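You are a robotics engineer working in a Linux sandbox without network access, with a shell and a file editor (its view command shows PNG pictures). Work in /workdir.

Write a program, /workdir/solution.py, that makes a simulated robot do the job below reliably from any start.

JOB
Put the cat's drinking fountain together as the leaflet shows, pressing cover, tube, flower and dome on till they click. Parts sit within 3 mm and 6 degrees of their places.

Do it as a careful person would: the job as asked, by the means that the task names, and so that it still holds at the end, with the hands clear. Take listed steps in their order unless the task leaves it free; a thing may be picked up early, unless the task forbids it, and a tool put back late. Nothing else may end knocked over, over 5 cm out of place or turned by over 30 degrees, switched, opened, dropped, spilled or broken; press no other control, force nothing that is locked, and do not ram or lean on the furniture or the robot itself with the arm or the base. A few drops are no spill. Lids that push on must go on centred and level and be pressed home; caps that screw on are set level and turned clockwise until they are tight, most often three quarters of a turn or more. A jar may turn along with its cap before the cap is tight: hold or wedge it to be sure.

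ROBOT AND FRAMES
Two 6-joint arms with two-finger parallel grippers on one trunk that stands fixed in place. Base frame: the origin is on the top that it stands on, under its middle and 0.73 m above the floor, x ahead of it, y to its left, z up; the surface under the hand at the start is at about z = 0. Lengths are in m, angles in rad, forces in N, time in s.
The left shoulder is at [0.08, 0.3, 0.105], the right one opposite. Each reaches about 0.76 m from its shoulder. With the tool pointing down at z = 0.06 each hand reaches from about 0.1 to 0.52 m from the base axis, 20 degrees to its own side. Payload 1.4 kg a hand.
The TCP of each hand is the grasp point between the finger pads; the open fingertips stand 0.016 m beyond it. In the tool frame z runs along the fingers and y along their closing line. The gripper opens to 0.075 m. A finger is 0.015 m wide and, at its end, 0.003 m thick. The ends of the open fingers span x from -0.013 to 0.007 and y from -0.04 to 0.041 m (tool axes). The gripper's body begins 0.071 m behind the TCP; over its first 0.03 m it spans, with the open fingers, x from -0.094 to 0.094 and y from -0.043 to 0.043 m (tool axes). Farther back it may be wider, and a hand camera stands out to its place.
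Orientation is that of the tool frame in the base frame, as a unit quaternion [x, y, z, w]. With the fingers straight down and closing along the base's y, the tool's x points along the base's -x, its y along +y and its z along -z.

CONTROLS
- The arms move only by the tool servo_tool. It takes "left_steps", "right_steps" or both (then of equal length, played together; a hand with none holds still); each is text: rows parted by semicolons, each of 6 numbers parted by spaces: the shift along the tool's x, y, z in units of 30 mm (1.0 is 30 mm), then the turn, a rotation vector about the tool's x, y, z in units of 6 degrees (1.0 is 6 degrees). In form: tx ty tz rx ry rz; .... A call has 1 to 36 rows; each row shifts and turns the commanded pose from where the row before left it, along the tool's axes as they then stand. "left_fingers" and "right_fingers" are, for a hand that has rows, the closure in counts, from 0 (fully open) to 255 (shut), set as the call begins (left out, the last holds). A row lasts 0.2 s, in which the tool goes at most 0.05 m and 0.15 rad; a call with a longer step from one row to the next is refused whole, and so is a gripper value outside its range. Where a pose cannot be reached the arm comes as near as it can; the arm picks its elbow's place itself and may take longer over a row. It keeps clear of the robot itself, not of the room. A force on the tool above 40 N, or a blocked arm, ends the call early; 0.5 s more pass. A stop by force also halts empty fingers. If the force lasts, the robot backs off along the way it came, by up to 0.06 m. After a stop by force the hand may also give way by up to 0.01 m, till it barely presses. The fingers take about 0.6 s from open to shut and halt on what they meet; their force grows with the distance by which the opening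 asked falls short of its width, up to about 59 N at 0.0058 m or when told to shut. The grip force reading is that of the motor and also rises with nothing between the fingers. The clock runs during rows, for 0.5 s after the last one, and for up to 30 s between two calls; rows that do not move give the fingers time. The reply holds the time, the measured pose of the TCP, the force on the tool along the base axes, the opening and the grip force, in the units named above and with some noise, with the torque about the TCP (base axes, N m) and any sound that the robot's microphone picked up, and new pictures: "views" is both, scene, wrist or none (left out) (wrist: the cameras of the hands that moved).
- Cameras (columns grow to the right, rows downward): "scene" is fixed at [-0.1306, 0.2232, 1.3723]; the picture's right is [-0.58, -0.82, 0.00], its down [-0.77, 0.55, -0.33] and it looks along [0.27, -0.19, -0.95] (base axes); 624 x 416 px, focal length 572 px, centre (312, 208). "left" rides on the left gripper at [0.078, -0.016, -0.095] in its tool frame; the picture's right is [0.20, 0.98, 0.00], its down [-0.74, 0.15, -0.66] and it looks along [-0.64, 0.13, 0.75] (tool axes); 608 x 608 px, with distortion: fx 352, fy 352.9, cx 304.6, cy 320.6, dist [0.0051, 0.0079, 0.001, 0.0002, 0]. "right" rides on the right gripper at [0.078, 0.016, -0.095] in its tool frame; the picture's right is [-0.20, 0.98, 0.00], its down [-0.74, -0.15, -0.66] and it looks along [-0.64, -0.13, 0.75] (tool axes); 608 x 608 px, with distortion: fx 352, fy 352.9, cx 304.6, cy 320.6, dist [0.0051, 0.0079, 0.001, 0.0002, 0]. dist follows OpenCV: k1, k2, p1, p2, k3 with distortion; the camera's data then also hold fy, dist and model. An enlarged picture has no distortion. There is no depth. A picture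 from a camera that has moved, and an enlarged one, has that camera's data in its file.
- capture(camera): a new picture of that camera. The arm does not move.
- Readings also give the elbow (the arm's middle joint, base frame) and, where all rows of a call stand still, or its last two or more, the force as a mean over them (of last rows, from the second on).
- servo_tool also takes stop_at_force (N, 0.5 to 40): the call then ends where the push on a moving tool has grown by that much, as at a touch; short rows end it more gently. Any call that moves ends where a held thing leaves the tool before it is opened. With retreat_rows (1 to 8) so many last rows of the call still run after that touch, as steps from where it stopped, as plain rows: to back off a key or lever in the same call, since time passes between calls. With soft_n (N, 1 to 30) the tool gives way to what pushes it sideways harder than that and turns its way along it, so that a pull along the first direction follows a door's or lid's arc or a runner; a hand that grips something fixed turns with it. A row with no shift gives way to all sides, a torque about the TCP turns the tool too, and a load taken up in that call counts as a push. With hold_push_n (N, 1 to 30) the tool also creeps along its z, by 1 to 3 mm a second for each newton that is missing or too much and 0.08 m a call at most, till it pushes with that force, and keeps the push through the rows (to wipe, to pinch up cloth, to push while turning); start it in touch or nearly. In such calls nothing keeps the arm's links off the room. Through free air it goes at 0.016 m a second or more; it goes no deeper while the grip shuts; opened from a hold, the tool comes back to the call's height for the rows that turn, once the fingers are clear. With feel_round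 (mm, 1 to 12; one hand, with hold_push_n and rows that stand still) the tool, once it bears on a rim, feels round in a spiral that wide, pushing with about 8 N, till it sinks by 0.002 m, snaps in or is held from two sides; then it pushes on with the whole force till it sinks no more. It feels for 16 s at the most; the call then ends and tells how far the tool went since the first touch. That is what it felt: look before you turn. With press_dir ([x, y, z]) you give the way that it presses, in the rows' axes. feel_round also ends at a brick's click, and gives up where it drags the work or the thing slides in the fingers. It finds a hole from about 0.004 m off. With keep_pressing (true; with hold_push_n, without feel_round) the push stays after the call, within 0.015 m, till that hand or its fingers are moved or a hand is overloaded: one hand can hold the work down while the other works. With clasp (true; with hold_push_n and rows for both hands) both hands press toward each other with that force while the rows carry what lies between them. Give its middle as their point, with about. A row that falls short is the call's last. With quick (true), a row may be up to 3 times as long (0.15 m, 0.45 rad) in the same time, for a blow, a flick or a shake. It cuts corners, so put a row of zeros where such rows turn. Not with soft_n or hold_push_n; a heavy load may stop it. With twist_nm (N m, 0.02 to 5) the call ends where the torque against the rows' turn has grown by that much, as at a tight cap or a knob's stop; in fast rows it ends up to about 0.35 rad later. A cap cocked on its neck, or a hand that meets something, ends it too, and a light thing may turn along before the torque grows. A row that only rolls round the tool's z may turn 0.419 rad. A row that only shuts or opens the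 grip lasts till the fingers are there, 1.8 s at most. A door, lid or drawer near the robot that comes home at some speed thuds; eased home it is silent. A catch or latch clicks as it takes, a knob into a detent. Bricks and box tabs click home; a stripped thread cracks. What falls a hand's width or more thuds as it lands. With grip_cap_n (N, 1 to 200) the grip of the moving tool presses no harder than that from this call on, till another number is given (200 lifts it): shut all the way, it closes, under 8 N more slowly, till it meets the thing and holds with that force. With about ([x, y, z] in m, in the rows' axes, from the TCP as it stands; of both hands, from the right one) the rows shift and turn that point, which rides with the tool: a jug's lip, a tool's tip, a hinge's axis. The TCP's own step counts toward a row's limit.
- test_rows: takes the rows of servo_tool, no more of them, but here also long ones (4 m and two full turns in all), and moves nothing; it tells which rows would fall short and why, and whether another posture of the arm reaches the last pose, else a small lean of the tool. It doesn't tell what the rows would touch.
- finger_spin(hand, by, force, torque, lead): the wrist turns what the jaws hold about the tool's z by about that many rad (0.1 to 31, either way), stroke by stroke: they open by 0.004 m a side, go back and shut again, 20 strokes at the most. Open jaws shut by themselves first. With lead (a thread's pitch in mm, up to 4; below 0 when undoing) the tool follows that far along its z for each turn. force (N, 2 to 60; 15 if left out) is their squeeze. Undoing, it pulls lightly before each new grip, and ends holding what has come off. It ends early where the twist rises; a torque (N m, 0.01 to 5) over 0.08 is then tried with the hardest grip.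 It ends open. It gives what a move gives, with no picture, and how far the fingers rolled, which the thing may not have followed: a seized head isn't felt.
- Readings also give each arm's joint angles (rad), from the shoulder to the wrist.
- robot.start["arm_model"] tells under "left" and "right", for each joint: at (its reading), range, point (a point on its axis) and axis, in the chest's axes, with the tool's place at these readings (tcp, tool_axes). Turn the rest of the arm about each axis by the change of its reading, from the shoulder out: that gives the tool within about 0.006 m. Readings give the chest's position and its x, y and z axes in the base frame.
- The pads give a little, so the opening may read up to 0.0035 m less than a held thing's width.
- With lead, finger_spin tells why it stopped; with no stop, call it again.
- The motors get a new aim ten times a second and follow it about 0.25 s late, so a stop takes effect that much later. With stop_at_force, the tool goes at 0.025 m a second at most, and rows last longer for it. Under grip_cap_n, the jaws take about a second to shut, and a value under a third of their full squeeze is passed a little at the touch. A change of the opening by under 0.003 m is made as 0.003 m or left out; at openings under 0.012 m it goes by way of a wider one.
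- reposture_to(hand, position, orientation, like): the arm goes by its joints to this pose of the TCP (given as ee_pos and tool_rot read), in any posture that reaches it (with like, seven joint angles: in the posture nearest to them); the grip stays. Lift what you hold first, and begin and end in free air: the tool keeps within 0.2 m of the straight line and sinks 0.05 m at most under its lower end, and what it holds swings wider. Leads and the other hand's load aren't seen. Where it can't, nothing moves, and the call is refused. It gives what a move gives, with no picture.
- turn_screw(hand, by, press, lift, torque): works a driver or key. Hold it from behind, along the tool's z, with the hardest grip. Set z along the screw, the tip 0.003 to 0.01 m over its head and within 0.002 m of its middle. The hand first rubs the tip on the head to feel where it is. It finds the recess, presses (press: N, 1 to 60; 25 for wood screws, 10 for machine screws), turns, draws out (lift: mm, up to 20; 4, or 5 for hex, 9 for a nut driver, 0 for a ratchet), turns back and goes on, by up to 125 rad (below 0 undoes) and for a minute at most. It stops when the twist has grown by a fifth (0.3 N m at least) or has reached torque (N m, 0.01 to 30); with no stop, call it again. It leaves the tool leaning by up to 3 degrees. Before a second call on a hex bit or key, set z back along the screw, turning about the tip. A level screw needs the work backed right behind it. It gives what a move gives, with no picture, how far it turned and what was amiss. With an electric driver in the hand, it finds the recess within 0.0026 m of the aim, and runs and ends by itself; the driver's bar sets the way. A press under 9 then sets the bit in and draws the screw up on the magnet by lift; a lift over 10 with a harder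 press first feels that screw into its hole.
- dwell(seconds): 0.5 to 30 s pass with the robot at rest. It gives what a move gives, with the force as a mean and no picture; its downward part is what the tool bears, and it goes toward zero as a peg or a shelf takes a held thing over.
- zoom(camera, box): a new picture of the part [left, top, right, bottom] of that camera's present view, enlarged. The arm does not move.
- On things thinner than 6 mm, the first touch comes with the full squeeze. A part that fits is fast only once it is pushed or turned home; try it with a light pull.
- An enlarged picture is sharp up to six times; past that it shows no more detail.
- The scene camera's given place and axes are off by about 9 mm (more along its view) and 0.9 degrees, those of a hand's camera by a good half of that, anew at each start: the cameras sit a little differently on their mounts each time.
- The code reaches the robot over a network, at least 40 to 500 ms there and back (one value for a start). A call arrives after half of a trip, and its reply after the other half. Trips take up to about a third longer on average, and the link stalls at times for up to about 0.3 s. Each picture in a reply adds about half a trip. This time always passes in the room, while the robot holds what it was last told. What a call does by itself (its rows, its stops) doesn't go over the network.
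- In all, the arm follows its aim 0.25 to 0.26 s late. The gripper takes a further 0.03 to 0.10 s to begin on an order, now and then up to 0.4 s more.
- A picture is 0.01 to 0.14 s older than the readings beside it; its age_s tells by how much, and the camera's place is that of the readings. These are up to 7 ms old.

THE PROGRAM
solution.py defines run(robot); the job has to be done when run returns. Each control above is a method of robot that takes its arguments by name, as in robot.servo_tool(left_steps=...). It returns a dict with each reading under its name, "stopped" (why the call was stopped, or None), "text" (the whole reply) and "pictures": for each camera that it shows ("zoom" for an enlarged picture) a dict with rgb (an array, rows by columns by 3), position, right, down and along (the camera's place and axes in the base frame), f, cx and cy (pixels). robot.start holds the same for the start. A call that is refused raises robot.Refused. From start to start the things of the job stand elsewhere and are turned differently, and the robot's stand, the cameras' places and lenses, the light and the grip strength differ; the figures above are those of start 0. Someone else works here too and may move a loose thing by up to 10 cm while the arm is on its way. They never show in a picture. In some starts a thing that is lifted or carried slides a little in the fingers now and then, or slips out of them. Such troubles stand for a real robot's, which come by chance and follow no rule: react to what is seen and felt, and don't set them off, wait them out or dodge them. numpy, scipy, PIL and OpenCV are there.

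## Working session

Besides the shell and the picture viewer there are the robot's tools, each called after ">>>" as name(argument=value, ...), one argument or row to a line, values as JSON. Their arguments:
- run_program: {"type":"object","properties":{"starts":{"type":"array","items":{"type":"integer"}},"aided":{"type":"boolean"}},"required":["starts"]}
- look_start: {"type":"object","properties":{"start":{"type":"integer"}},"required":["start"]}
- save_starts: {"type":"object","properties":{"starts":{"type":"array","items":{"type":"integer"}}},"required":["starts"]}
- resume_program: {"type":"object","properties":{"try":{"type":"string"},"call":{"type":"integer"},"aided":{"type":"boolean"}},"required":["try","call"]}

Start 0 reads:
time: 0.0
left_ee_pos: [0.3984, 0.295, 0.1086]
left_tool_rot: [0.0, 1.0, -0.003, -0.005]
left_contact_force: [0.3, -0.5, -0.5]
left_ft_torque: [0.0, -0.04, 0.05]
left_finger_gap: 0.075
left_grip_force: 0.2
left_joint angles: [0.01, 0.442, 0.0, 1.353, 1.36, 1.564, 0.01]
left_elbow: [0.193, 0.2989, 0.3439]
right_ee_pos: [0.3987, -0.2952, 0.1193]
right_tool_rot: [0.001, 1.0, 0.004, -0.012]
right_contact_force: [0.4, -1.3, 0.0]
right_ft_torque: [0.01, 0.01, 0.0]
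right_finger_gap: 0.075
right_grip_force: 0.1
right_joint angles: [0.009, 0.459, 0.0, 1.286, 1.421, 1.564, 0.01]
right_elbow: [0.1971, -0.2988, 0.342]
chest position: [0.0001, 0.0, 0.105]
chest axes: [[1.0, 0.0, 0.0], [0.0, 1.0, 0.0], [0.0, 0.0, 1.0]]
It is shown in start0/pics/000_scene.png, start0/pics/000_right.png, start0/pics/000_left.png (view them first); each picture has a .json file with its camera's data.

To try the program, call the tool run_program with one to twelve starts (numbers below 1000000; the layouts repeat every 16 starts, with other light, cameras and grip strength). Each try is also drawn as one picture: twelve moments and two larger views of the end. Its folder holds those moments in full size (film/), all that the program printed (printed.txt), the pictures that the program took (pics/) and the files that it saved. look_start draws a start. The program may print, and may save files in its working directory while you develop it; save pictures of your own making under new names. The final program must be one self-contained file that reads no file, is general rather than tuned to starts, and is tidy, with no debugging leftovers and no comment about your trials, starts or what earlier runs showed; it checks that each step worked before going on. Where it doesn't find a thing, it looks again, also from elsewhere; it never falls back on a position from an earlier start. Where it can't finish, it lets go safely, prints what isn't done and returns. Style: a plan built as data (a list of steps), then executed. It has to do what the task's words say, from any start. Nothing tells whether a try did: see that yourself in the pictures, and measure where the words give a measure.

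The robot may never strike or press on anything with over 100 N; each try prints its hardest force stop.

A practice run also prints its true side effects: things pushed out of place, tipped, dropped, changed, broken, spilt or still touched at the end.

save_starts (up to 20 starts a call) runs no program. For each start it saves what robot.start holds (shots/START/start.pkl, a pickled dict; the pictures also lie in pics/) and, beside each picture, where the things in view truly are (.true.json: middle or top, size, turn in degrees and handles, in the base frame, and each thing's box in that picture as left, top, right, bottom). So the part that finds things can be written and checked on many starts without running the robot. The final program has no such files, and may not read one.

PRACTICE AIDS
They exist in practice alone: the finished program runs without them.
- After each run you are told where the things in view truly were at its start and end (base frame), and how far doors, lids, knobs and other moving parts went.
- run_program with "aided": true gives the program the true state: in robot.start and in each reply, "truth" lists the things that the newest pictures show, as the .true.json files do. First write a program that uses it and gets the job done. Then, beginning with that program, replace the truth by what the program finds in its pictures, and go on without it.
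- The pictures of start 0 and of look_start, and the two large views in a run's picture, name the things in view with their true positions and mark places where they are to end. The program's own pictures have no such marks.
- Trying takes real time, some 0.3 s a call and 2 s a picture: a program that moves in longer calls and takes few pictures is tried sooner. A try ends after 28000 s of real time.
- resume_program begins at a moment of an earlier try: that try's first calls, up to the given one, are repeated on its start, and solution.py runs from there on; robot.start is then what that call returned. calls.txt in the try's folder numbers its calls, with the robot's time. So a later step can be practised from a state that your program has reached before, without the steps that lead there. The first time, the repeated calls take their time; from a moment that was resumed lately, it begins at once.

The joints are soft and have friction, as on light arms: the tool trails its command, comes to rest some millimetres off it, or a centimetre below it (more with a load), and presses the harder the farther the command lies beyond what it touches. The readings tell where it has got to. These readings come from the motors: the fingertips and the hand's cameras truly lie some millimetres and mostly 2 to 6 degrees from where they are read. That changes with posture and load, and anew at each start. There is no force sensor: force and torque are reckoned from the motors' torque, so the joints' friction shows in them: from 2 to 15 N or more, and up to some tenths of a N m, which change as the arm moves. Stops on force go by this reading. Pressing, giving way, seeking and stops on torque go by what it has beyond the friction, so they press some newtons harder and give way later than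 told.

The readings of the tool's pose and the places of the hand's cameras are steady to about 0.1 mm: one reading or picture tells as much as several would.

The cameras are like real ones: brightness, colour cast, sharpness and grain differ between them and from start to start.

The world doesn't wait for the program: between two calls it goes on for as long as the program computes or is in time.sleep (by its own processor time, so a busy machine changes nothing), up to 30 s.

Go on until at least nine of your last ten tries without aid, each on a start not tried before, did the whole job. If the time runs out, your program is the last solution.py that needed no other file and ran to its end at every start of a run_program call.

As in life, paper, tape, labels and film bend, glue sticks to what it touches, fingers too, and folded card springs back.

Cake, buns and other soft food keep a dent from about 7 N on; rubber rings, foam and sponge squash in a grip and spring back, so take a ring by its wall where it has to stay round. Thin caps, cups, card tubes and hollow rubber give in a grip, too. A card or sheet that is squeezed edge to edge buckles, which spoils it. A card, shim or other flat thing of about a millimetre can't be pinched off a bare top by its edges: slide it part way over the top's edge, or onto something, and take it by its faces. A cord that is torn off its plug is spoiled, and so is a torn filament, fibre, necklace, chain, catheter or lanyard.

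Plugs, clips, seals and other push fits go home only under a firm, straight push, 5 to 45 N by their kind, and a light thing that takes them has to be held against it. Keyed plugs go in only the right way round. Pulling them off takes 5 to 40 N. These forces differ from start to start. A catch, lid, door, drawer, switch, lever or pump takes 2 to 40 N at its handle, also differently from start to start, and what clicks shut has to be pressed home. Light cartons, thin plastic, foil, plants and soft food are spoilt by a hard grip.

```bash
cd /workdir; ls -laR . | head -50; cat start0/pics/*.json; nproc; free -g; python3 -c "import cv2, scipy, numpy; print(cv2.__version__, scipy.__version__, numpy.__version__)"; python3 --version
```

```text
.:
total 16
drwxr-xr-x  4 agent agent 4096 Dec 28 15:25 .
drwxr-xr-x 22 root  root  4096 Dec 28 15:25 ..
drwxr-xr-x  2 agent agent 4096 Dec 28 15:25 pics
drwxr-xr-x  3 agent agent 4096 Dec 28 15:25 start0

./pics:
total 8
drwxr-xr-x 2 agent agent 4096 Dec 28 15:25 .
drwxr-xr-x 4 agent agent 4096 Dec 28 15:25 ..

./start0:
total 12
drwxr-xr-x 3 agent agent 4096 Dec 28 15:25 .
drwxr-xr-x 4 agent agent 4096 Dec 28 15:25 ..
drwxr-xr-x 2 agent agent 4096 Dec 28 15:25 pics

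./start0/pics:
total 1240
drwxr-xr-x 2 agent agent   4096 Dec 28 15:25 .
drwxr-xr-x 3 agent agent   4096 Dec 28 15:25 ..
-rw-r--r-- 1 agent agent    272 Jan  1  1970 000_left.json
-rw-r--r-- 1 agent agent 412673 Jan  1  1970 000_left.png
-rw-r--r-- 1 agent agent    274 Jan  1  1970 000_right.json
-rw-r--r-- 1 agent agent 443058 Jan  1  1970 000_right.png
-rw-r--r-- 1 agent agent    200 Jan  1  1970 000_scene.json
-rw-r--r-- 1 agent agent 387030 Jan  1  1970 000_scene.png
{"position": [0.3205, 0.2791, 0.2048], "right": [-0.2024, 0.9793, -0.0055], "down": [0.7456, 0.1578, 0.6475], "along": [0.635, 0.127, -0.762], "f": 352.0, "cx": 304.6, "cy": 320.6, "fy": 352.9, "dist": [0.0051, 0.0079, 0.001, 0.0002, 0], "model": "radial", "age_s": 0.018}{"position": [0.3229, -0.2793, 0.215], "right": [0.2049, 0.9788, 0.0017], "down": [0.7538, -0.159, 0.6376], "along": [0.6243, -0.1293, -0.7704], "f": 352.0, "cx": 304.6, "cy": 320.6, "fy": 352.9, "dist": [0.0051, 0.0079, 0.001, 0.0002, 0], "model": "radial", "age_s": 0.044}{"position": [-0.1306, 0.2232, 1.3723], "right": [-0.5792, -0.8152, 0.0], "down": [-0.7705, 0.5474, -0.3266], "along": [0.2662, -0.1892, -0.9452], "f": 571.5, "cx": 312.0, "cy": 208.0, "age_s": 0.023}2
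               total        used        free      shared  buff/cache   available
Mem:               3           0           3           0           0           3
Swap:              0           0           0
4.12.0 1.16.1 2.3.5
Python 3.13.15
```

View /workdir/start0/pics/000_scene.png

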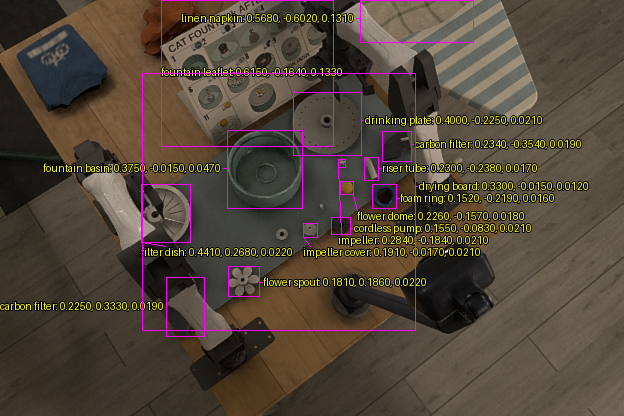

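View /workdir/start0/pics/000_left.png

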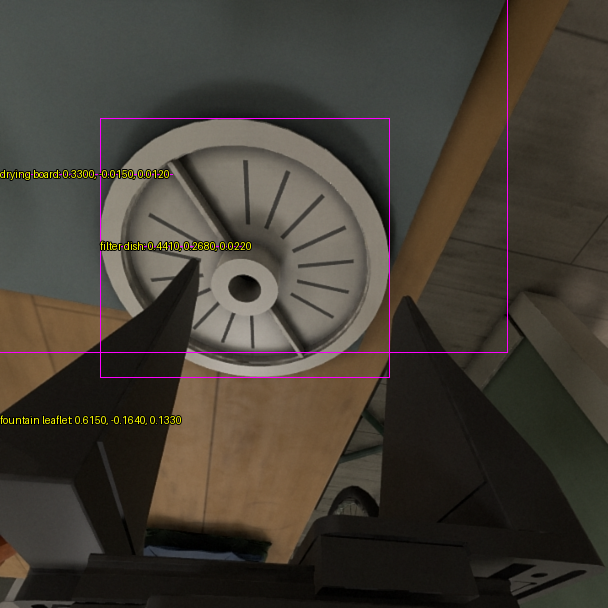

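View /workdir/start0/pics/000_right.png

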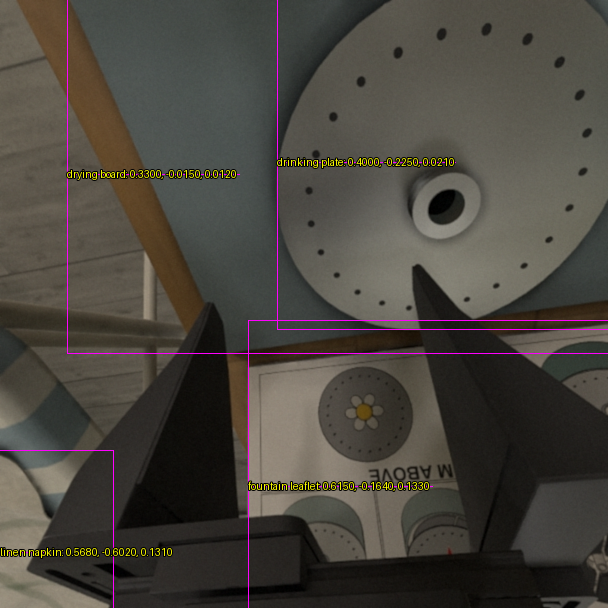

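>>> save_starts(
  starts=[0,1,2,3,4,5,6,7,8,9,10,11,12,13,14,15],
)

```text
shots/0: start.pkl, pics/000_scene.true.json, pics/000_right.true.json, pics/000_left.true.json
shots/1: start.pkl, pics/000_scene.true.json, pics/000_right.true.json, pics/000_left.true.json
shots/2: start.pkl, pics/000_scene.true.json, pics/000_right.true.json, pics/000_left.true.json
shots/3: start.pkl, pics/000_scene.true.json, pics/000_right.true.json, pics/000_left.true.json
shots/4: start.pkl, pics/000_scene.true.json, pics/000_right.true.json, pics/000_left.true.json
shots/5: start.pkl, pics/000_scene.true.json, pics/000_right.true.json, pics/000_left.true.json
shots/6: start.pkl, pics/000_scene.true.json, pics/000_right.true.json, pics/000_left.true.json
shots/7: start.pkl, pics/000_scene.true.json, pics/000_right.true.json, pics/000_left.true.json
shots/8: start.pkl, pics/000_scene.true.json, pics/000_right.true.json, pics/000_left.true.json
shots/9: start.pkl, pics/000_scene.true.json, pics/000_right.true.json, pics/000_left.true.json
shots/10: start.pkl, pics/000_scene.true.json, pics/000_right.true.json, pics/000_left.true.json
shots/11: start.pkl, pics/000_scene.true.json, pics/000_right.true.json, pics/000_left.true.json
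shots/12: start.pkl, pics/000_scene.true.json, pics/000_right.true.json, pics/000_left.true.json
shots/13: start.pkl, pics/000_scene.true.json, pics/000_right.true.json, pics/000_left.true.json
shots/14: start.pkl, pics/000_scene.true.json, pics/000_right.true.json, pics/000_left.true.json
shots/15: start.pkl, pics/000_scene.true.json, pics/000_right.true.json, pics/000_left.true.json
```

```bash
cd /workdir; ls -R shots/0; cat shots/0/pics/000_scene.true.json; echo; python3 -c "
import pickle
d=pickle.load(open('shots/0/start.pkl','rb'))
for k,v in d.items():
    if k=='pictures':
        for c,p in v.items(): print(c,{a:(b if a!='rgb' else b.shape) for a,b in p.items()})
    else: print(k,repr(v))
"
```

```text
shots/0:
pics
start.pkl

shots/0/pics:
000_left.json
000_left.png
000_left.true.json
000_right.json
000_right.png
000_right.true.json
000_scene.json
000_scene.png
000_scene.true.json
{"time_s": 0.0, "things": [{"name": "cordless pump", "centre": [0.155, -0.083, 0.021], "size": [0.042, 0.042, 0.029], "yaw": 130.0, "tilt": 22, "foot_top_z": [-0.004, 0.045], "box": [331, 217, 350, 234]}, {"name": "impeller", "centre": [0.284, -0.184, 0.021], "size": [0.018, 0.018, 0.024], "yaw": -172.0, "tilt": 0, "foot_top_z": [0.009, 0.034], "box": [338, 159, 345, 167]}, {"name": "foam ring", "centre": [0.152, -0.219, 0.016], "size": [0.058, 0.058, 0.019], "yaw": 16.0, "tilt": 13, "foot_top_z": [-0.001, 0.033], "box": [372, 184, 396, 208]}, {"name": "filter dish", "centre": [0.441, 0.268, 0.022], "size": [0.167, 0.167, 0.025], "yaw": 129.0, "tilt": 0, "foot_top_z": [0.009, 0.034], "box": [141, 184, 190, 242]}, {"name": "carbon filter", "centre": [0.225, 0.333, 0.019], "size": [0.067, 0.141, 0.02], "yaw": 41.0, "tilt": 0, "foot_top_z": [0.009, 0.029], "box": [166, 277, 204, 336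]}, {"name": "carbon filter", "centre": [0.234, -0.354, 0.019], "size": [0.067, 0.141, 0.02], "yaw": -23.0, "tilt": 0, "foot_top_z": [0.009, 0.029], "box": [382, 131, 411, 161]}, {"name": "drinking plate", "centre": [0.4, -0.225, 0.021], "size": [0.18, 0.18, 0.024], "yaw": -90.0, "tilt": 0, "foot_top_z": [0.009, 0.033], "box": [293, 92, 361, 155]}, {"name": "impeller cover", "centre": [0.191, -0.017, 0.021], "size": [0.033, 0.033, 0.024], "yaw": -180.0, "tilt": 0, "foot_top_z": [0.009, 0.033], "box": [303, 223, 317, 237]}, {"name": "riser tube", "centre": [0.23, -0.238, 0.017], "size": [0.016, 0.016, 0.058], "yaw": 67.0, "tilt": 90, "foot_top_z": [0.009, 0.025], "box": [364, 157, 378, 180]}, {"name": "flower spout", "centre": [0.181, 0.186, 0.022], "size": [0.074, 0.068, 0.026], "yaw": 64.0, "tilt": 0, "foot_top_z": [0.009, 0.035], "box": [228, 266, 259, 296]}, {"name": "flower dome", "centre": [0.226, -0.157, 0.018], "size": [0.032, 0.032, 0.018], "yaw": 7.0, "tilt": 0, "foot_top_z": [0.009, 0.027], "box": [340, 181, 353, 194]}, {"name": "fountain leaflet", "centre": [0.615, -0.164, 0.133], "size": [0.42, 0.193, 0.265], "yaw": -91.0, "tilt": 0, "foot_top_z": [0.0, 0.265], "box": [161, 0, 333, 146]}, {"name": "fountain basin", "centre": [0.375, -0.015, 0.047], "size": [0.18, 0.18, 0.076], "yaw": -90.0, "tilt": 0, "foot_top_z": [0.009, 0.085], "box": [227, 130, 302, 208]}, {"name": "drying board", "centre": [0.33, -0.015, 0.012], "size": [0.74, 0.33, 0.023], "yaw": -90.0, "tilt": 0, "foot_top_z": [0.0, 0.023], "box": [142, 73, 415, 330]}, {"name": "linen napkin", "centre": [0.568, -0.602, 0.131], "corners": [[0.413, -0.744, 0.131], [0.718, -0.749, 0.131], [0.735, -0.441, 0.132], [0.431, -0.437, 0.134]], "top_z": 0.134, "own_corners": [[0.735, -0.441, 0.132], [0.431, -0.437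, 0.134], [0.413, -0.744, 0.131], [0.718, -0.749, 0.131]], "lies_open": 1.0, "box": [360, 0, 473, 42]}]}
stopped None
text 'time: 0.0\nleft_ee_pos: [0.3984, 0.295, 0.1086]\nleft_tool_rot: [0.0, 1.0, -0.003, -0.005]\nleft_contact_force: [0.3, -0.5, -0.5]\nleft_ft_torque: [0.0, -0.04, 0.05]\nleft_finger_gap: 0.075\nleft_grip_force: 0.2\nleft_joint angles: [0.01, 0.442, 0.0, 1.353, 1.36, 1.564, 0.01]\nleft_elbow: [0.193, 0.2989, 0.3439]\nright_ee_pos: [0.3987, -0.2952, 0.1193]\nright_tool_rot: [0.001, 1.0, 0.004, -0.012]\nright_contact_force: [0.4, -1.3, 0.0]\nright_ft_torque: [0.01, 0.01, 0.0]\nright_finger_gap: 0.075\nright_grip_force: 0.1\nright_joint angles: [0.009, 0.459, 0.0, 1.286, 1.421, 1.564, 0.01]\nright_elbow: [0.1971, -0.2988, 0.342]\nchest position: [0.0001, 0.0, 0.105]\nchest axes: [[1.0, 0.0, 0.0], [0.0, 1.0, 0.0], [0.0, 0.0, 1.0]]'
time 0.0
left_ee_pos [0.3984, 0.295, 0.1086]
left_tool_rot [0.0, 1.0, -0.003, -0.005]
left_contact_force [0.3, -0.5, -0.5]
left_ft_torque [0.0, -0.04, 0.05]
left_finger_gap 0.075
left_grip_force 0.2
left_joint angles [0.01, 0.442, 0.0, 1.353, 1.36, 1.564, 0.01]
left_elbow [0.193, 0.2989, 0.3439]
right_ee_pos [0.3987, -0.2952, 0.1193]
right_tool_rot [0.001, 1.0, 0.004, -0.012]
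right_contact_force [0.4, -1.3, 0.0]
right_ft_torque [0.01, 0.01, 0.0]
right_finger_gap 0.075
right_grip_force 0.1
right_joint angles [0.009, 0.459, 0.0, 1.286, 1.421, 1.564, 0.01]
right_elbow [0.1971, -0.2988, 0.342]
chest position [0.0001, 0.0, 0.105]
chest axes [[1.0, 0.0, 0.0], [0.0, 1.0, 0.0], [0.0, 0.0, 1.0]]
scene {'position': array([-0.1306,  0.2232,  1.3723]), 'right': array([-0.5792, -0.8152,  0.    ]), 'down': array([-0.7705,  0.5474, -0.3266]), 'along': array([ 0.2662, -0.1892, -0.9452]), 'f': 571.5, 'cx': 312.0, 'cy': 208.0, 'age_s': 0.023, 'rgb': (416, 624, 3)}
right {'position': array([ 0.3229, -0.2793,  0.215 ]), 'right': array([0.2049, 0.9788, 0.0017]), 'down': array([ 0.7538, -0.159 ,  0.6376]), 'along': array([ 0.6243, -0.1293, -0.7704]), 'f': 352.0, 'cx': 304.6, 'cy': 320.6, 'fy': 352.9, 'dist': array([0.0051, 0.0079, 0.001 , 0.0002, 0.    ]), 'model': 'radial', 'age_s': 0.044, 'rgb': (608, 608, 3)}
left {'position': array([0.3205, 0.2791, 0.2048]), 'right': array([-0.2024,  0.9793, -0.0055]), 'down': array([0.7456, 0.1578, 0.6475]), 'along': array([ 0.635,  0.127, -0.762]), 'f': 352.0, 'cx': 304.6, 'cy': 320.6, 'fy': 352.9, 'dist': array([0.0051, 0.0079, 0.001 , 0.0002, 0.    ]), 'model': 'radial', 'age_s': 0.018, 'rgb': (608, 608, 3)}
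arm_model {'left': {'at': [0.00977, 0.44087, 0.00017, 1.35176, 1.35961, 1.56329, 0.0096], 'range': [[-2.58309, 3.01942], [-1.53589, 2.05949], [0.0, 0.0], [0.03491, 3.05433], [-1.53589, 1.53589], [0.03491, 3.10669], [-2.05949, 2.05949]], 'point': [[0.06, 0.3, -0.0409], [0.08, 0.2998, 0.0], [0.08, 0.2998, 0.0], [0.1927, 0.2987, 0.2388], [0.4448, 0.2962, 0.2434], [0.4836, 0.2958, 0.169], [0.4437, 0.2959, 0.1341]], 'axis': [[0.0, 0.0, -1.0], [0.0099, 1.0, 0.0], [0.0, 0.0, 0.0], [0.0099, 1.0, 0.0], [0.0099, 1.0, 0.0], [0.9999, -0.0099, -0.0107], [0.0107, 0.0075, 0.9999]], 'slides': [False, False, False, False, False, False, False], 'tcp': [0.3983, 0.295, 0.0036], 'tool_axes': [[-0.9999, 0.0002, 0.0107], [0.0002, 1.0, -0.0075], [-0.0107, -0.0075, -0.9999]]}, 'right': {'at': [0.00942, 0.45867, 0.0, 1.28648, 1.42, 1.56382, 0.01117], 'range': [[-2.58309, 3.01942], [-1.53589, 2.05949], [0.0, 0.0], [0.03491, 3.05433], [-1.53589, 1.53589], [0.03491, 3.10669], [-2.05949, 2.05949]], 'point': [[0.06, -0.3, -0.0409], [0.08, -0.2998, 0.0], [0.08, -0.2998, 0.0], [0.1969, -0.2987, 0.2368], [0.4486, -0.2963, 0.2533], [0.4863, -0.296, 0.1784], [0.446, -0.2961, 0.1441]], 'axis': [[0.0, 0.0, 1.0], [-0.0094, 1.0, 0.0], [0.0, 0.0, 0.0], [-0.0094, 1.0, 0.0], [-0.0094, 1.0, 0.0], [-0.9997, -0.0094, 0.0235], [-0.0236, 0.0067, -0.9997]], 'slides': [False, False, False, False, False, False, False], 'tcp': [0.3989, -0.2952, 0.0142], 'tool_axes': [[-0.9997, 0.0018, 0.0236], [0.0019, 1.0, 0.0067], [-0.0236, 0.0067, -0.9997]]}}
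```

```bash
cd /workdir; python3 -c "
import json
for s in range(16):
    d=json.load(open(f'shots/{s}/pics/000_scene.true.json'))
    c=json.load(open(f'shots/{s}/pics/000_scene.json'))
    print('---',s,c)
    for t in d['things']:
        if 'centre' in t and 'size' in t: print('  ',t['name'],t['centre'],t['size'],t.get('yaw'),t.get('tilt'),t.get('foot_top_z'))
        else: print('  ',t['name'])
" > all.txt; head -120 all.txt
python3 -c "
from PIL import Image
for k in range(4):
    im=Image.new('RGB',(624*2*3//2,416*2*3//2))
    for i in range(4):
        s=k*4+i
        a=Image.open(f'shots/{s}/pics/000_scene.png').resize((936,624),Image.LANCZOS)
        im.paste(a,((i%2)*936,(i//2)*624))
    im.save(f'pics/m{k}.png')
"
```

```text
--- 0 {'position': [-0.1306, 0.2232, 1.3723], 'right': [-0.5792, -0.8152, 0.0], 'down': [-0.7705, 0.5474, -0.3266], 'along': [0.2662, -0.1892, -0.9452], 'f': 571.5, 'cx': 312.0, 'cy': 208.0, 'age_s': 0.023}
   cordless pump [0.155, -0.083, 0.021] [0.042, 0.042, 0.029] 130.0 22 [-0.004, 0.045]
   impeller [0.284, -0.184, 0.021] [0.018, 0.018, 0.024] -172.0 0 [0.009, 0.034]
   foam ring [0.152, -0.219, 0.016] [0.058, 0.058, 0.019] 16.0 13 [-0.001, 0.033]
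   filter dish [0.441, 0.268, 0.022] [0.167, 0.167, 0.025] 129.0 0 [0.009, 0.034]
   carbon filter [0.225, 0.333, 0.019] [0.067, 0.141, 0.02] 41.0 0 [0.009, 0.029]
   carbon filter [0.234, -0.354, 0.019] [0.067, 0.141, 0.02] -23.0 0 [0.009, 0.029]
   drinking plate [0.4, -0.225, 0.021] [0.18, 0.18, 0.024] -90.0 0 [0.009, 0.033]
   impeller cover [0.191, -0.017, 0.021] [0.033, 0.033, 0.024] -180.0 0 [0.009, 0.033]
   riser tube [0.23, -0.238, 0.017] [0.016, 0.016, 0.058] 67.0 90 [0.009, 0.025]
   flower spout [0.181, 0.186, 0.022] [0.074, 0.068, 0.026] 64.0 0 [0.009, 0.035]
   flower dome [0.226, -0.157, 0.018] [0.032, 0.032, 0.018] 7.0 0 [0.009, 0.027]
   fountain leaflet [0.615, -0.164, 0.133] [0.42, 0.193, 0.265] -91.0 0 [0.0, 0.265]
   fountain basin [0.375, -0.015, 0.047] [0.18, 0.18, 0.076] -90.0 0 [0.009, 0.085]
   drying board [0.33, -0.015, 0.012] [0.74, 0.33, 0.023] -90.0 0 [0.0, 0.023]
   linen napkin
--- 1 {'position': [-0.1186, -0.8592, 0.3438], 'right': [0.9098, -0.4149, 0.0], 'down': [-0.1041, -0.2282, -0.968], 'along': [0.4017, 0.8808, -0.2509], 'f': 512.8, 'cx': 312.0, 'cy': 208.0, 'age_s': 0.12}
   cordless pump [0.263, 0.215, 0.024] [0.042, 0.042, 0.029] 132.0 0 [0.009, 0.038]
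   impeller [0.241, -0.109, 0.021] [0.018, 0.018, 0.024] 37.0 0 [0.009, 0.034]
   foam ring [0.106, -0.119, 0.01] [0.058, 0.058, 0.019] 18.0 0 [0.0, 0.019]
   filter dish [0.449, 0.222, 0.022] [0.167, 0.167, 0.025] -22.0 0 [0.009, 0.034]
   carbon filter [0.243, 0.307, 0.019] [0.067, 0.141, 0.02] 90.0 0 [0.009, 0.029]
   carbon filter [0.243, -0.337, 0.019] [0.067, 0.141, 0.02] -90.0 0 [0.009, 0.029]
   drinking plate [0.4, -0.225, 0.021] [0.18, 0.18, 0.024] -90.0 0 [0.009, 0.033]
   impeller cover [0.154, -0.246, 0.018] [0.033, 0.033, 0.024] 13.0 23 [-0.001, 0.036]
   riser tube [0.129, 0.225, 0.008] [0.016, 0.016, 0.058] -100.0 90 [0.0, 0.016]
   flower spout [0.094, 0.08, 0.013] [0.074, 0.068, 0.026] 105.0 0 [0.0, 0.026]
   flower dome [0.275, -0.22, 0.018] [0.032, 0.032, 0.018] 74.0 0 [0.009, 0.027]
   fountain leaflet [0.632, -0.186, 0.133] [0.42, 0.193, 0.265] -91.0 0 [0.0, 0.265]
   fountain basin [0.375, -0.015, 0.047] [0.18, 0.18, 0.076] -90.0 0 [0.009, 0.085]
   drying board [0.33, -0.015, 0.012] [0.74, 0.33, 0.023] -90.0 0 [0.0, 0.023]
   linen napkin
   badge stand leaflet [0.175, -0.309, -0.207] [0.42, 0.193, 0.265] -180.0 0 [-0.34, -0.075]
--- 2 {'position': [-0.3615, 0.63, 0.5415], 'right': [-0.7449, -0.6672, 0.0], 'down': [-0.3028, 0.338, -0.8911], 'along': [0.5945, -0.6638, -0.4538], 'f': 521.0, 'cx': 312.0, 'cy': 208.0, 'age_s': 0.044}
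   cordless pump [0.034, 0.127, 0.015] [0.042, 0.042, 0.029] 12.0 0 [0.0, 0.029]
   impeller [0.255, 0.052, 0.021] [0.018, 0.018, 0.024] -116.0 0 [0.009, 0.034]
   foam ring [0.222, -0.15, 0.019] [0.058, 0.058, 0.019] -90.0 0 [0.009, 0.028]
   filter dish [0.456, 0.25, 0.022] [0.167, 0.167, 0.025] -49.0 0 [0.009, 0.034]
   carbon filter [0.205, 0.331, 0.019] [0.067, 0.141, 0.02] 77.0 0 [0.009, 0.029]
   carbon filter [0.202, -0.358, 0.019] [0.067, 0.141, 0.02] -30.0 0 [0.009, 0.029]
   drinking plate [0.4, -0.225, 0.021] [0.18, 0.18, 0.024] -90.0 0 [0.009, 0.033]
   impeller cover [0.222, -0.015, 0.021] [0.033, 0.033, 0.024] -90.0 0 [0.009, 0.033]
   riser tube [0.142, -0.179, 0.008] [0.016, 0.016, 0.058] -162.0 90 [0.0, 0.016]
   flower spout [0.124, 0.075, 0.013] [0.074, 0.068, 0.026] 28.0 0 [0.0, 0.026]
   flower dome [0.336, -0.383, 0.018] [0.032, 0.032, 0.018] 122.0 0 [0.009, 0.027]
   fountain leaflet [0.639, -0.169, 0.133] [0.42, 0.193, 0.265] -92.0 0 [0.0, 0.265]
   fountain basin [0.375, -0.015, 0.047] [0.18, 0.18, 0.076] -90.0 0 [0.009, 0.085]
   drying board [0.33, -0.015, 0.012] [0.74, 0.33, 0.023] -90.0 0 [0.0, 0.023]
   linen napkin
--- 3 {'position': [-0.2426, 0.7245, 0.3627], 'right': [-0.8468, -0.5319, 0.0], 'down': [-0.1318, 0.2099, -0.9688], 'along': [0.5153, -0.8204, -0.2478], 'f': 571.5, 'cx': 312.0, 'cy': 208.0, 'age_s': 0.074}
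   cordless pump [0.075, 0.171, 0.015] [0.042, 0.042, 0.029] 47.0 0 [0.0, 0.029]
   impeller [0.125, 0.062, 0.012] [0.018, 0.018, 0.024] 122.0 0 [0.0, 0.025]
   foam ring [0.24, -0.167, 0.019] [0.058, 0.058, 0.019] -74.0 0 [0.009, 0.028]
   filter dish [0.479, 0.226, 0.022] [0.167, 0.167, 0.025] 22.0 0 [0.009, 0.034]
   carbon filter [0.285, 0.296, 0.019] [0.067, 0.141, 0.02] 89.0 0 [0.009, 0.029]
   carbon filter [0.202, -0.323, 0.019] [0.067, 0.141, 0.02] 75.0 0 [0.009, 0.029]
   drinking plate [0.4, -0.225, 0.021] [0.18, 0.18, 0.024] -90.0 0 [0.009, 0.033]
   impeller cover [0.155, -0.119, 0.018] [0.033, 0.033, 0.024] 124.0 24 [-0.003, 0.038]
   riser tube [0.304, -0.349, 0.017] [0.016, 0.016, 0.058] 25.0 90 [0.009, 0.025]
   flower dome [0.169, -0.193, 0.018] [0.032, 0.032, 0.018] -71.0 0 [0.009, 0.027]
   fountain leaflet [0.638, -0.129, 0.133] [0.42, 0.193, 0.265] -99.0 0 [0.0, 0.265]
   fountain basin [0.375, -0.015, 0.047] [0.18, 0.18, 0.076] -90.0 0 [0.009, 0.085]
   drying board [0.33, -0.015, 0.012] [0.74, 0.33, 0.023] -90.0 0 [0.0, 0.023]
   linen napkin
--- 4 {'position': [-0.4089, 0.5668, 0.5653], 'right': [-0.6715, -0.741, 0.0], 'down': [-0.3451, 0.3128, -0.8849], 'along': [0.6557, -0.5943, -0.4658], 'f': 539.9, 'cx': 312.0, 'cy': 208.0, 'age_s': 0.134}
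   cordless pump [0.13, 0.177, 0.015] [0.042, 0.042, 0.029] 135.0 0 [0.0, 0.029]
   impeller [0.285, -0.209, 0.021] [0.018, 0.018, 0.024] -90.0 0 [0.009, 0.034]
   foam ring [0.189, -0.13, 0.019] [0.058, 0.058, 0.019] 20.0 0 [0.009, 0.028]
   filter dish [0.398, 0.19, 0.022] [0.167, 0.167, 0.025] -90.0 0 [0.009, 0.034]
   carbon filter [0.211, 0.322, 0.019] [0.067, 0.141, 0.02] -76.0 0 [0.009, 0.029]
   carbon filter [0.194, -0.334, 0.019] [0.067, 0.141, 0.02] -83.0 0 [0.009, 0.029]
   drinking plate [0.4, -0.225, 0.021] [0.18, 0.18, 0.024] -90.0 0 [0.009, 0.033]
   impeller cover [0.168, -0.043, 0.021] [0.033, 0.033, 0.024] 111.0 0 [0.009, 0.033]
   riser tube [0.271, 0.11, 0.017] [0.016, 0.016, 0.058] -1.0 90 [0.009, 0.025]
   flower spout [0.242, 0.192, 0.022] [0.074, 0.068, 0.026] -156.0 0 [0.009, 0.035]
   flower dome [0.175, -0.215, 0.018] [0.032, 0.032, 0.018] -93.0 0 [0.009, 0.027]
   fountain leaflet [0.642, -0.152, 0.133] [0.42, 0.193, 0.265] -82.0 0 [0.0, 0.265]
   fountain basin [0.375, -0.015, 0.047] [0.18, 0.18, 0.076] -90.0 0 [0.009, 0.085]
   drying board [0.33, -0.015, 0.012] [0.74, 0.33, 0.023] -90.0 0 [0.0, 0.023]
   linen napkin
--- 5 {'position': [-0.0273, 0.1001, 1.0391], 'right': [-0.3403, -0.9403, 0.0], 'down': [-0.8927, 0.323, -0.3141], 'along': [0.2953, -0.1069, -0.9494], 'f': 429.2, 'cx': 312.0, 'cy': 208.0, 'age_s': 0.099}
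   cordless pump [0.167, 0.097, 0.024] [0.042, 0.042, 0.029] 14.0 0 [0.009, 0.038]
   impeller [0.283, -0.151, 0.021] [0.018, 0.018, 0.024] 81.0 0 [0.009, 0.034]
   foam ring [0.178, -0.138, 0.019] [0.058, 0.058, 0.019] -99.0 0 [0.009, 0.028]
   filter dish [0.422, 0.281, 0.022] [0.167, 0.167, 0.025] -80.0 0 [0.009, 0.034]
   carbon filter [0.243, 0.307, 0.019] [0.067, 0.141, 0.02] 90.0 0 [0.009, 0.029]
   carbon filter [0.2, -0.337, 0.019] [0.067, 0.141, 0.02] -178.0 0 [0.009, 0.029]
   drinking plate [0.4, -0.225, 0.021] [0.18, 0.18, 0.024] -90.0 0 [0.009, 0.033]
   impeller cover [0.174, -0.061, 0.021] [0.033, 0.033, 0.024] 106.0 0 [0.009, 0.033]
   riser tube [0.285, 0.164, 0.017] [0.016, 0.016, 0.058] -29.0 90 [0.009, 0.025]
   flower spout [0.18, 0.208, 0.022] [0.074, 0.068, 0.026] 165.0 0 [0.009, 0.035]
   flower dome [0.249, -0.025, 0.018] [0.032, 0.032, 0.018] 167.0 0 [0.009, 0.027]
   fountain leaflet [0.64, -0.133, 0.133] [0.42, 0.193, 0.265] -86.0 0 [0.0, 0.265]
   fountain basin [0.375, -0.015, 0.047] [0.18, 0.18, 0.076] -90.0 0 [0.009, 0.085]
   drying board [0.33, -0.015, 0.012] [0.74, 0.33, 0.023] -90.0 0 [0.0, 0.023]
   linen napkin
--- 6 {'position': [0.1143, 0.2294, 1.0329], 'right': [-0.9139, -0.4059, 0.0], 'down': [-0.3847, 0.8661, -0.3193], 'along': [0.1296, -0.2918, -0.9477], 'f': 541.5, 'cx': 312.0, 'cy': 208.0, 'age_s': 0.034}
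   cordless pump [0.153, -0.022, 0.02] [0.042, 0.042, 0.029] 66.0 20 [-0.003, 0.043]
   impeller [0.042, 0.138, 0.012] [0.018, 0.018, 0.024] -162.0 0 [0.0, 0.025]
   foam ring [0.222, -0.15, 0.019] [0.058, 0.058, 0.019] -90.0 0 [0.009, 0.028]
   filter dish [0.447, 0.188, 0.022] [0.167, 0.167, 0.025] -11.0 0 [0.009, 0.034]
   carbon filter [0.243, 0.307, 0.019] [0.067, 0.141, 0.02] 90.0 0 [0.009, 0.029]
   carbon filter [0.219, -0.336, 0.019] [0.067, 0.141, 0.02] -55.0 0 [0.009, 0.029]
   drinking plate [0.4, -0.225, 0.021] [0.18, 0.18, 0.024] -90.0 0 [0.009, 0.033]
   impeller cover [0.138, -0.107, 0.012] [0.033, 0.033, 0.024] 131.0 0 [0.0, 0.024]
   riser tube [0.304, 0.111, 0.017] [0.016, 0.016, 0.058] 7.0 90 [0.009, 0.025]
   flower spout [0.222, 0.2, 0.022] [0.074, 0.068, 0.026] -90.0 0 [0.009, 0.035]
   flower dome [0.171, -0.234, 0.018] [0.032, 0.032, 0.018] -120.0 0 [0.009, 0.027]
   fountain leaflet [0.648, -0.155, 0.133] [0.42, 0.193, 0.265] -91.0 0 [0.0, 0.265]
   fountain basin [0.375, -0.015, 0.047] [0.18, 0.18, 0.076] -90.0 0 [0.009, 0.085]
   drying board [0.33, -0.015, 0.012] [0.74, 0.33, 0.023] -90.0 0 [0.0, 0.023]
   linen napkin
--- 7 {'position': [-0.3443, 0.5612, 0.4075], 'right': [-0.7027, -0.7115, 0.0], 'down': [-0.2374, 0.2344, -0.9427], 'along': [0.6707, -0.6624, -0.3336], 'f': 513.6, 'cx': 312.0, 'cy': 208.0, 'age_s': 0.074}
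   cordless pump [0.222, 0.11, 0.024] [0.042, 0.042, 0.029] -90.0 0 [0.009, 0.038]
   impeller [0.113, 0.12, 0.012] [0.018, 0.018, 0.024] 50.0 180 [0.0, 0.025]
   foam ring [0.21, -0.201, 0.019] [0.058, 0.058, 0.019] 113.0 0 [0.009, 0.028]
   filter dish [0.466, 0.216, 0.022] [0.167, 0.167, 0.025] -25.0 0 [0.009, 0.034]
   carbon filter [0.216, 0.31, 0.019] [0.067, 0.141, 0.02] 101.0 0 [0.009, 0.029]
   carbon filter [0.207, -0.328, 0.019] [0.067, 0.141, 0.02] 61.0 0 [0.009, 0.029]
   drinking plate [0.4, -0.225, 0.021] [0.18, 0.18, 0.024] -90.0 0 [0.009, 0.033]
```

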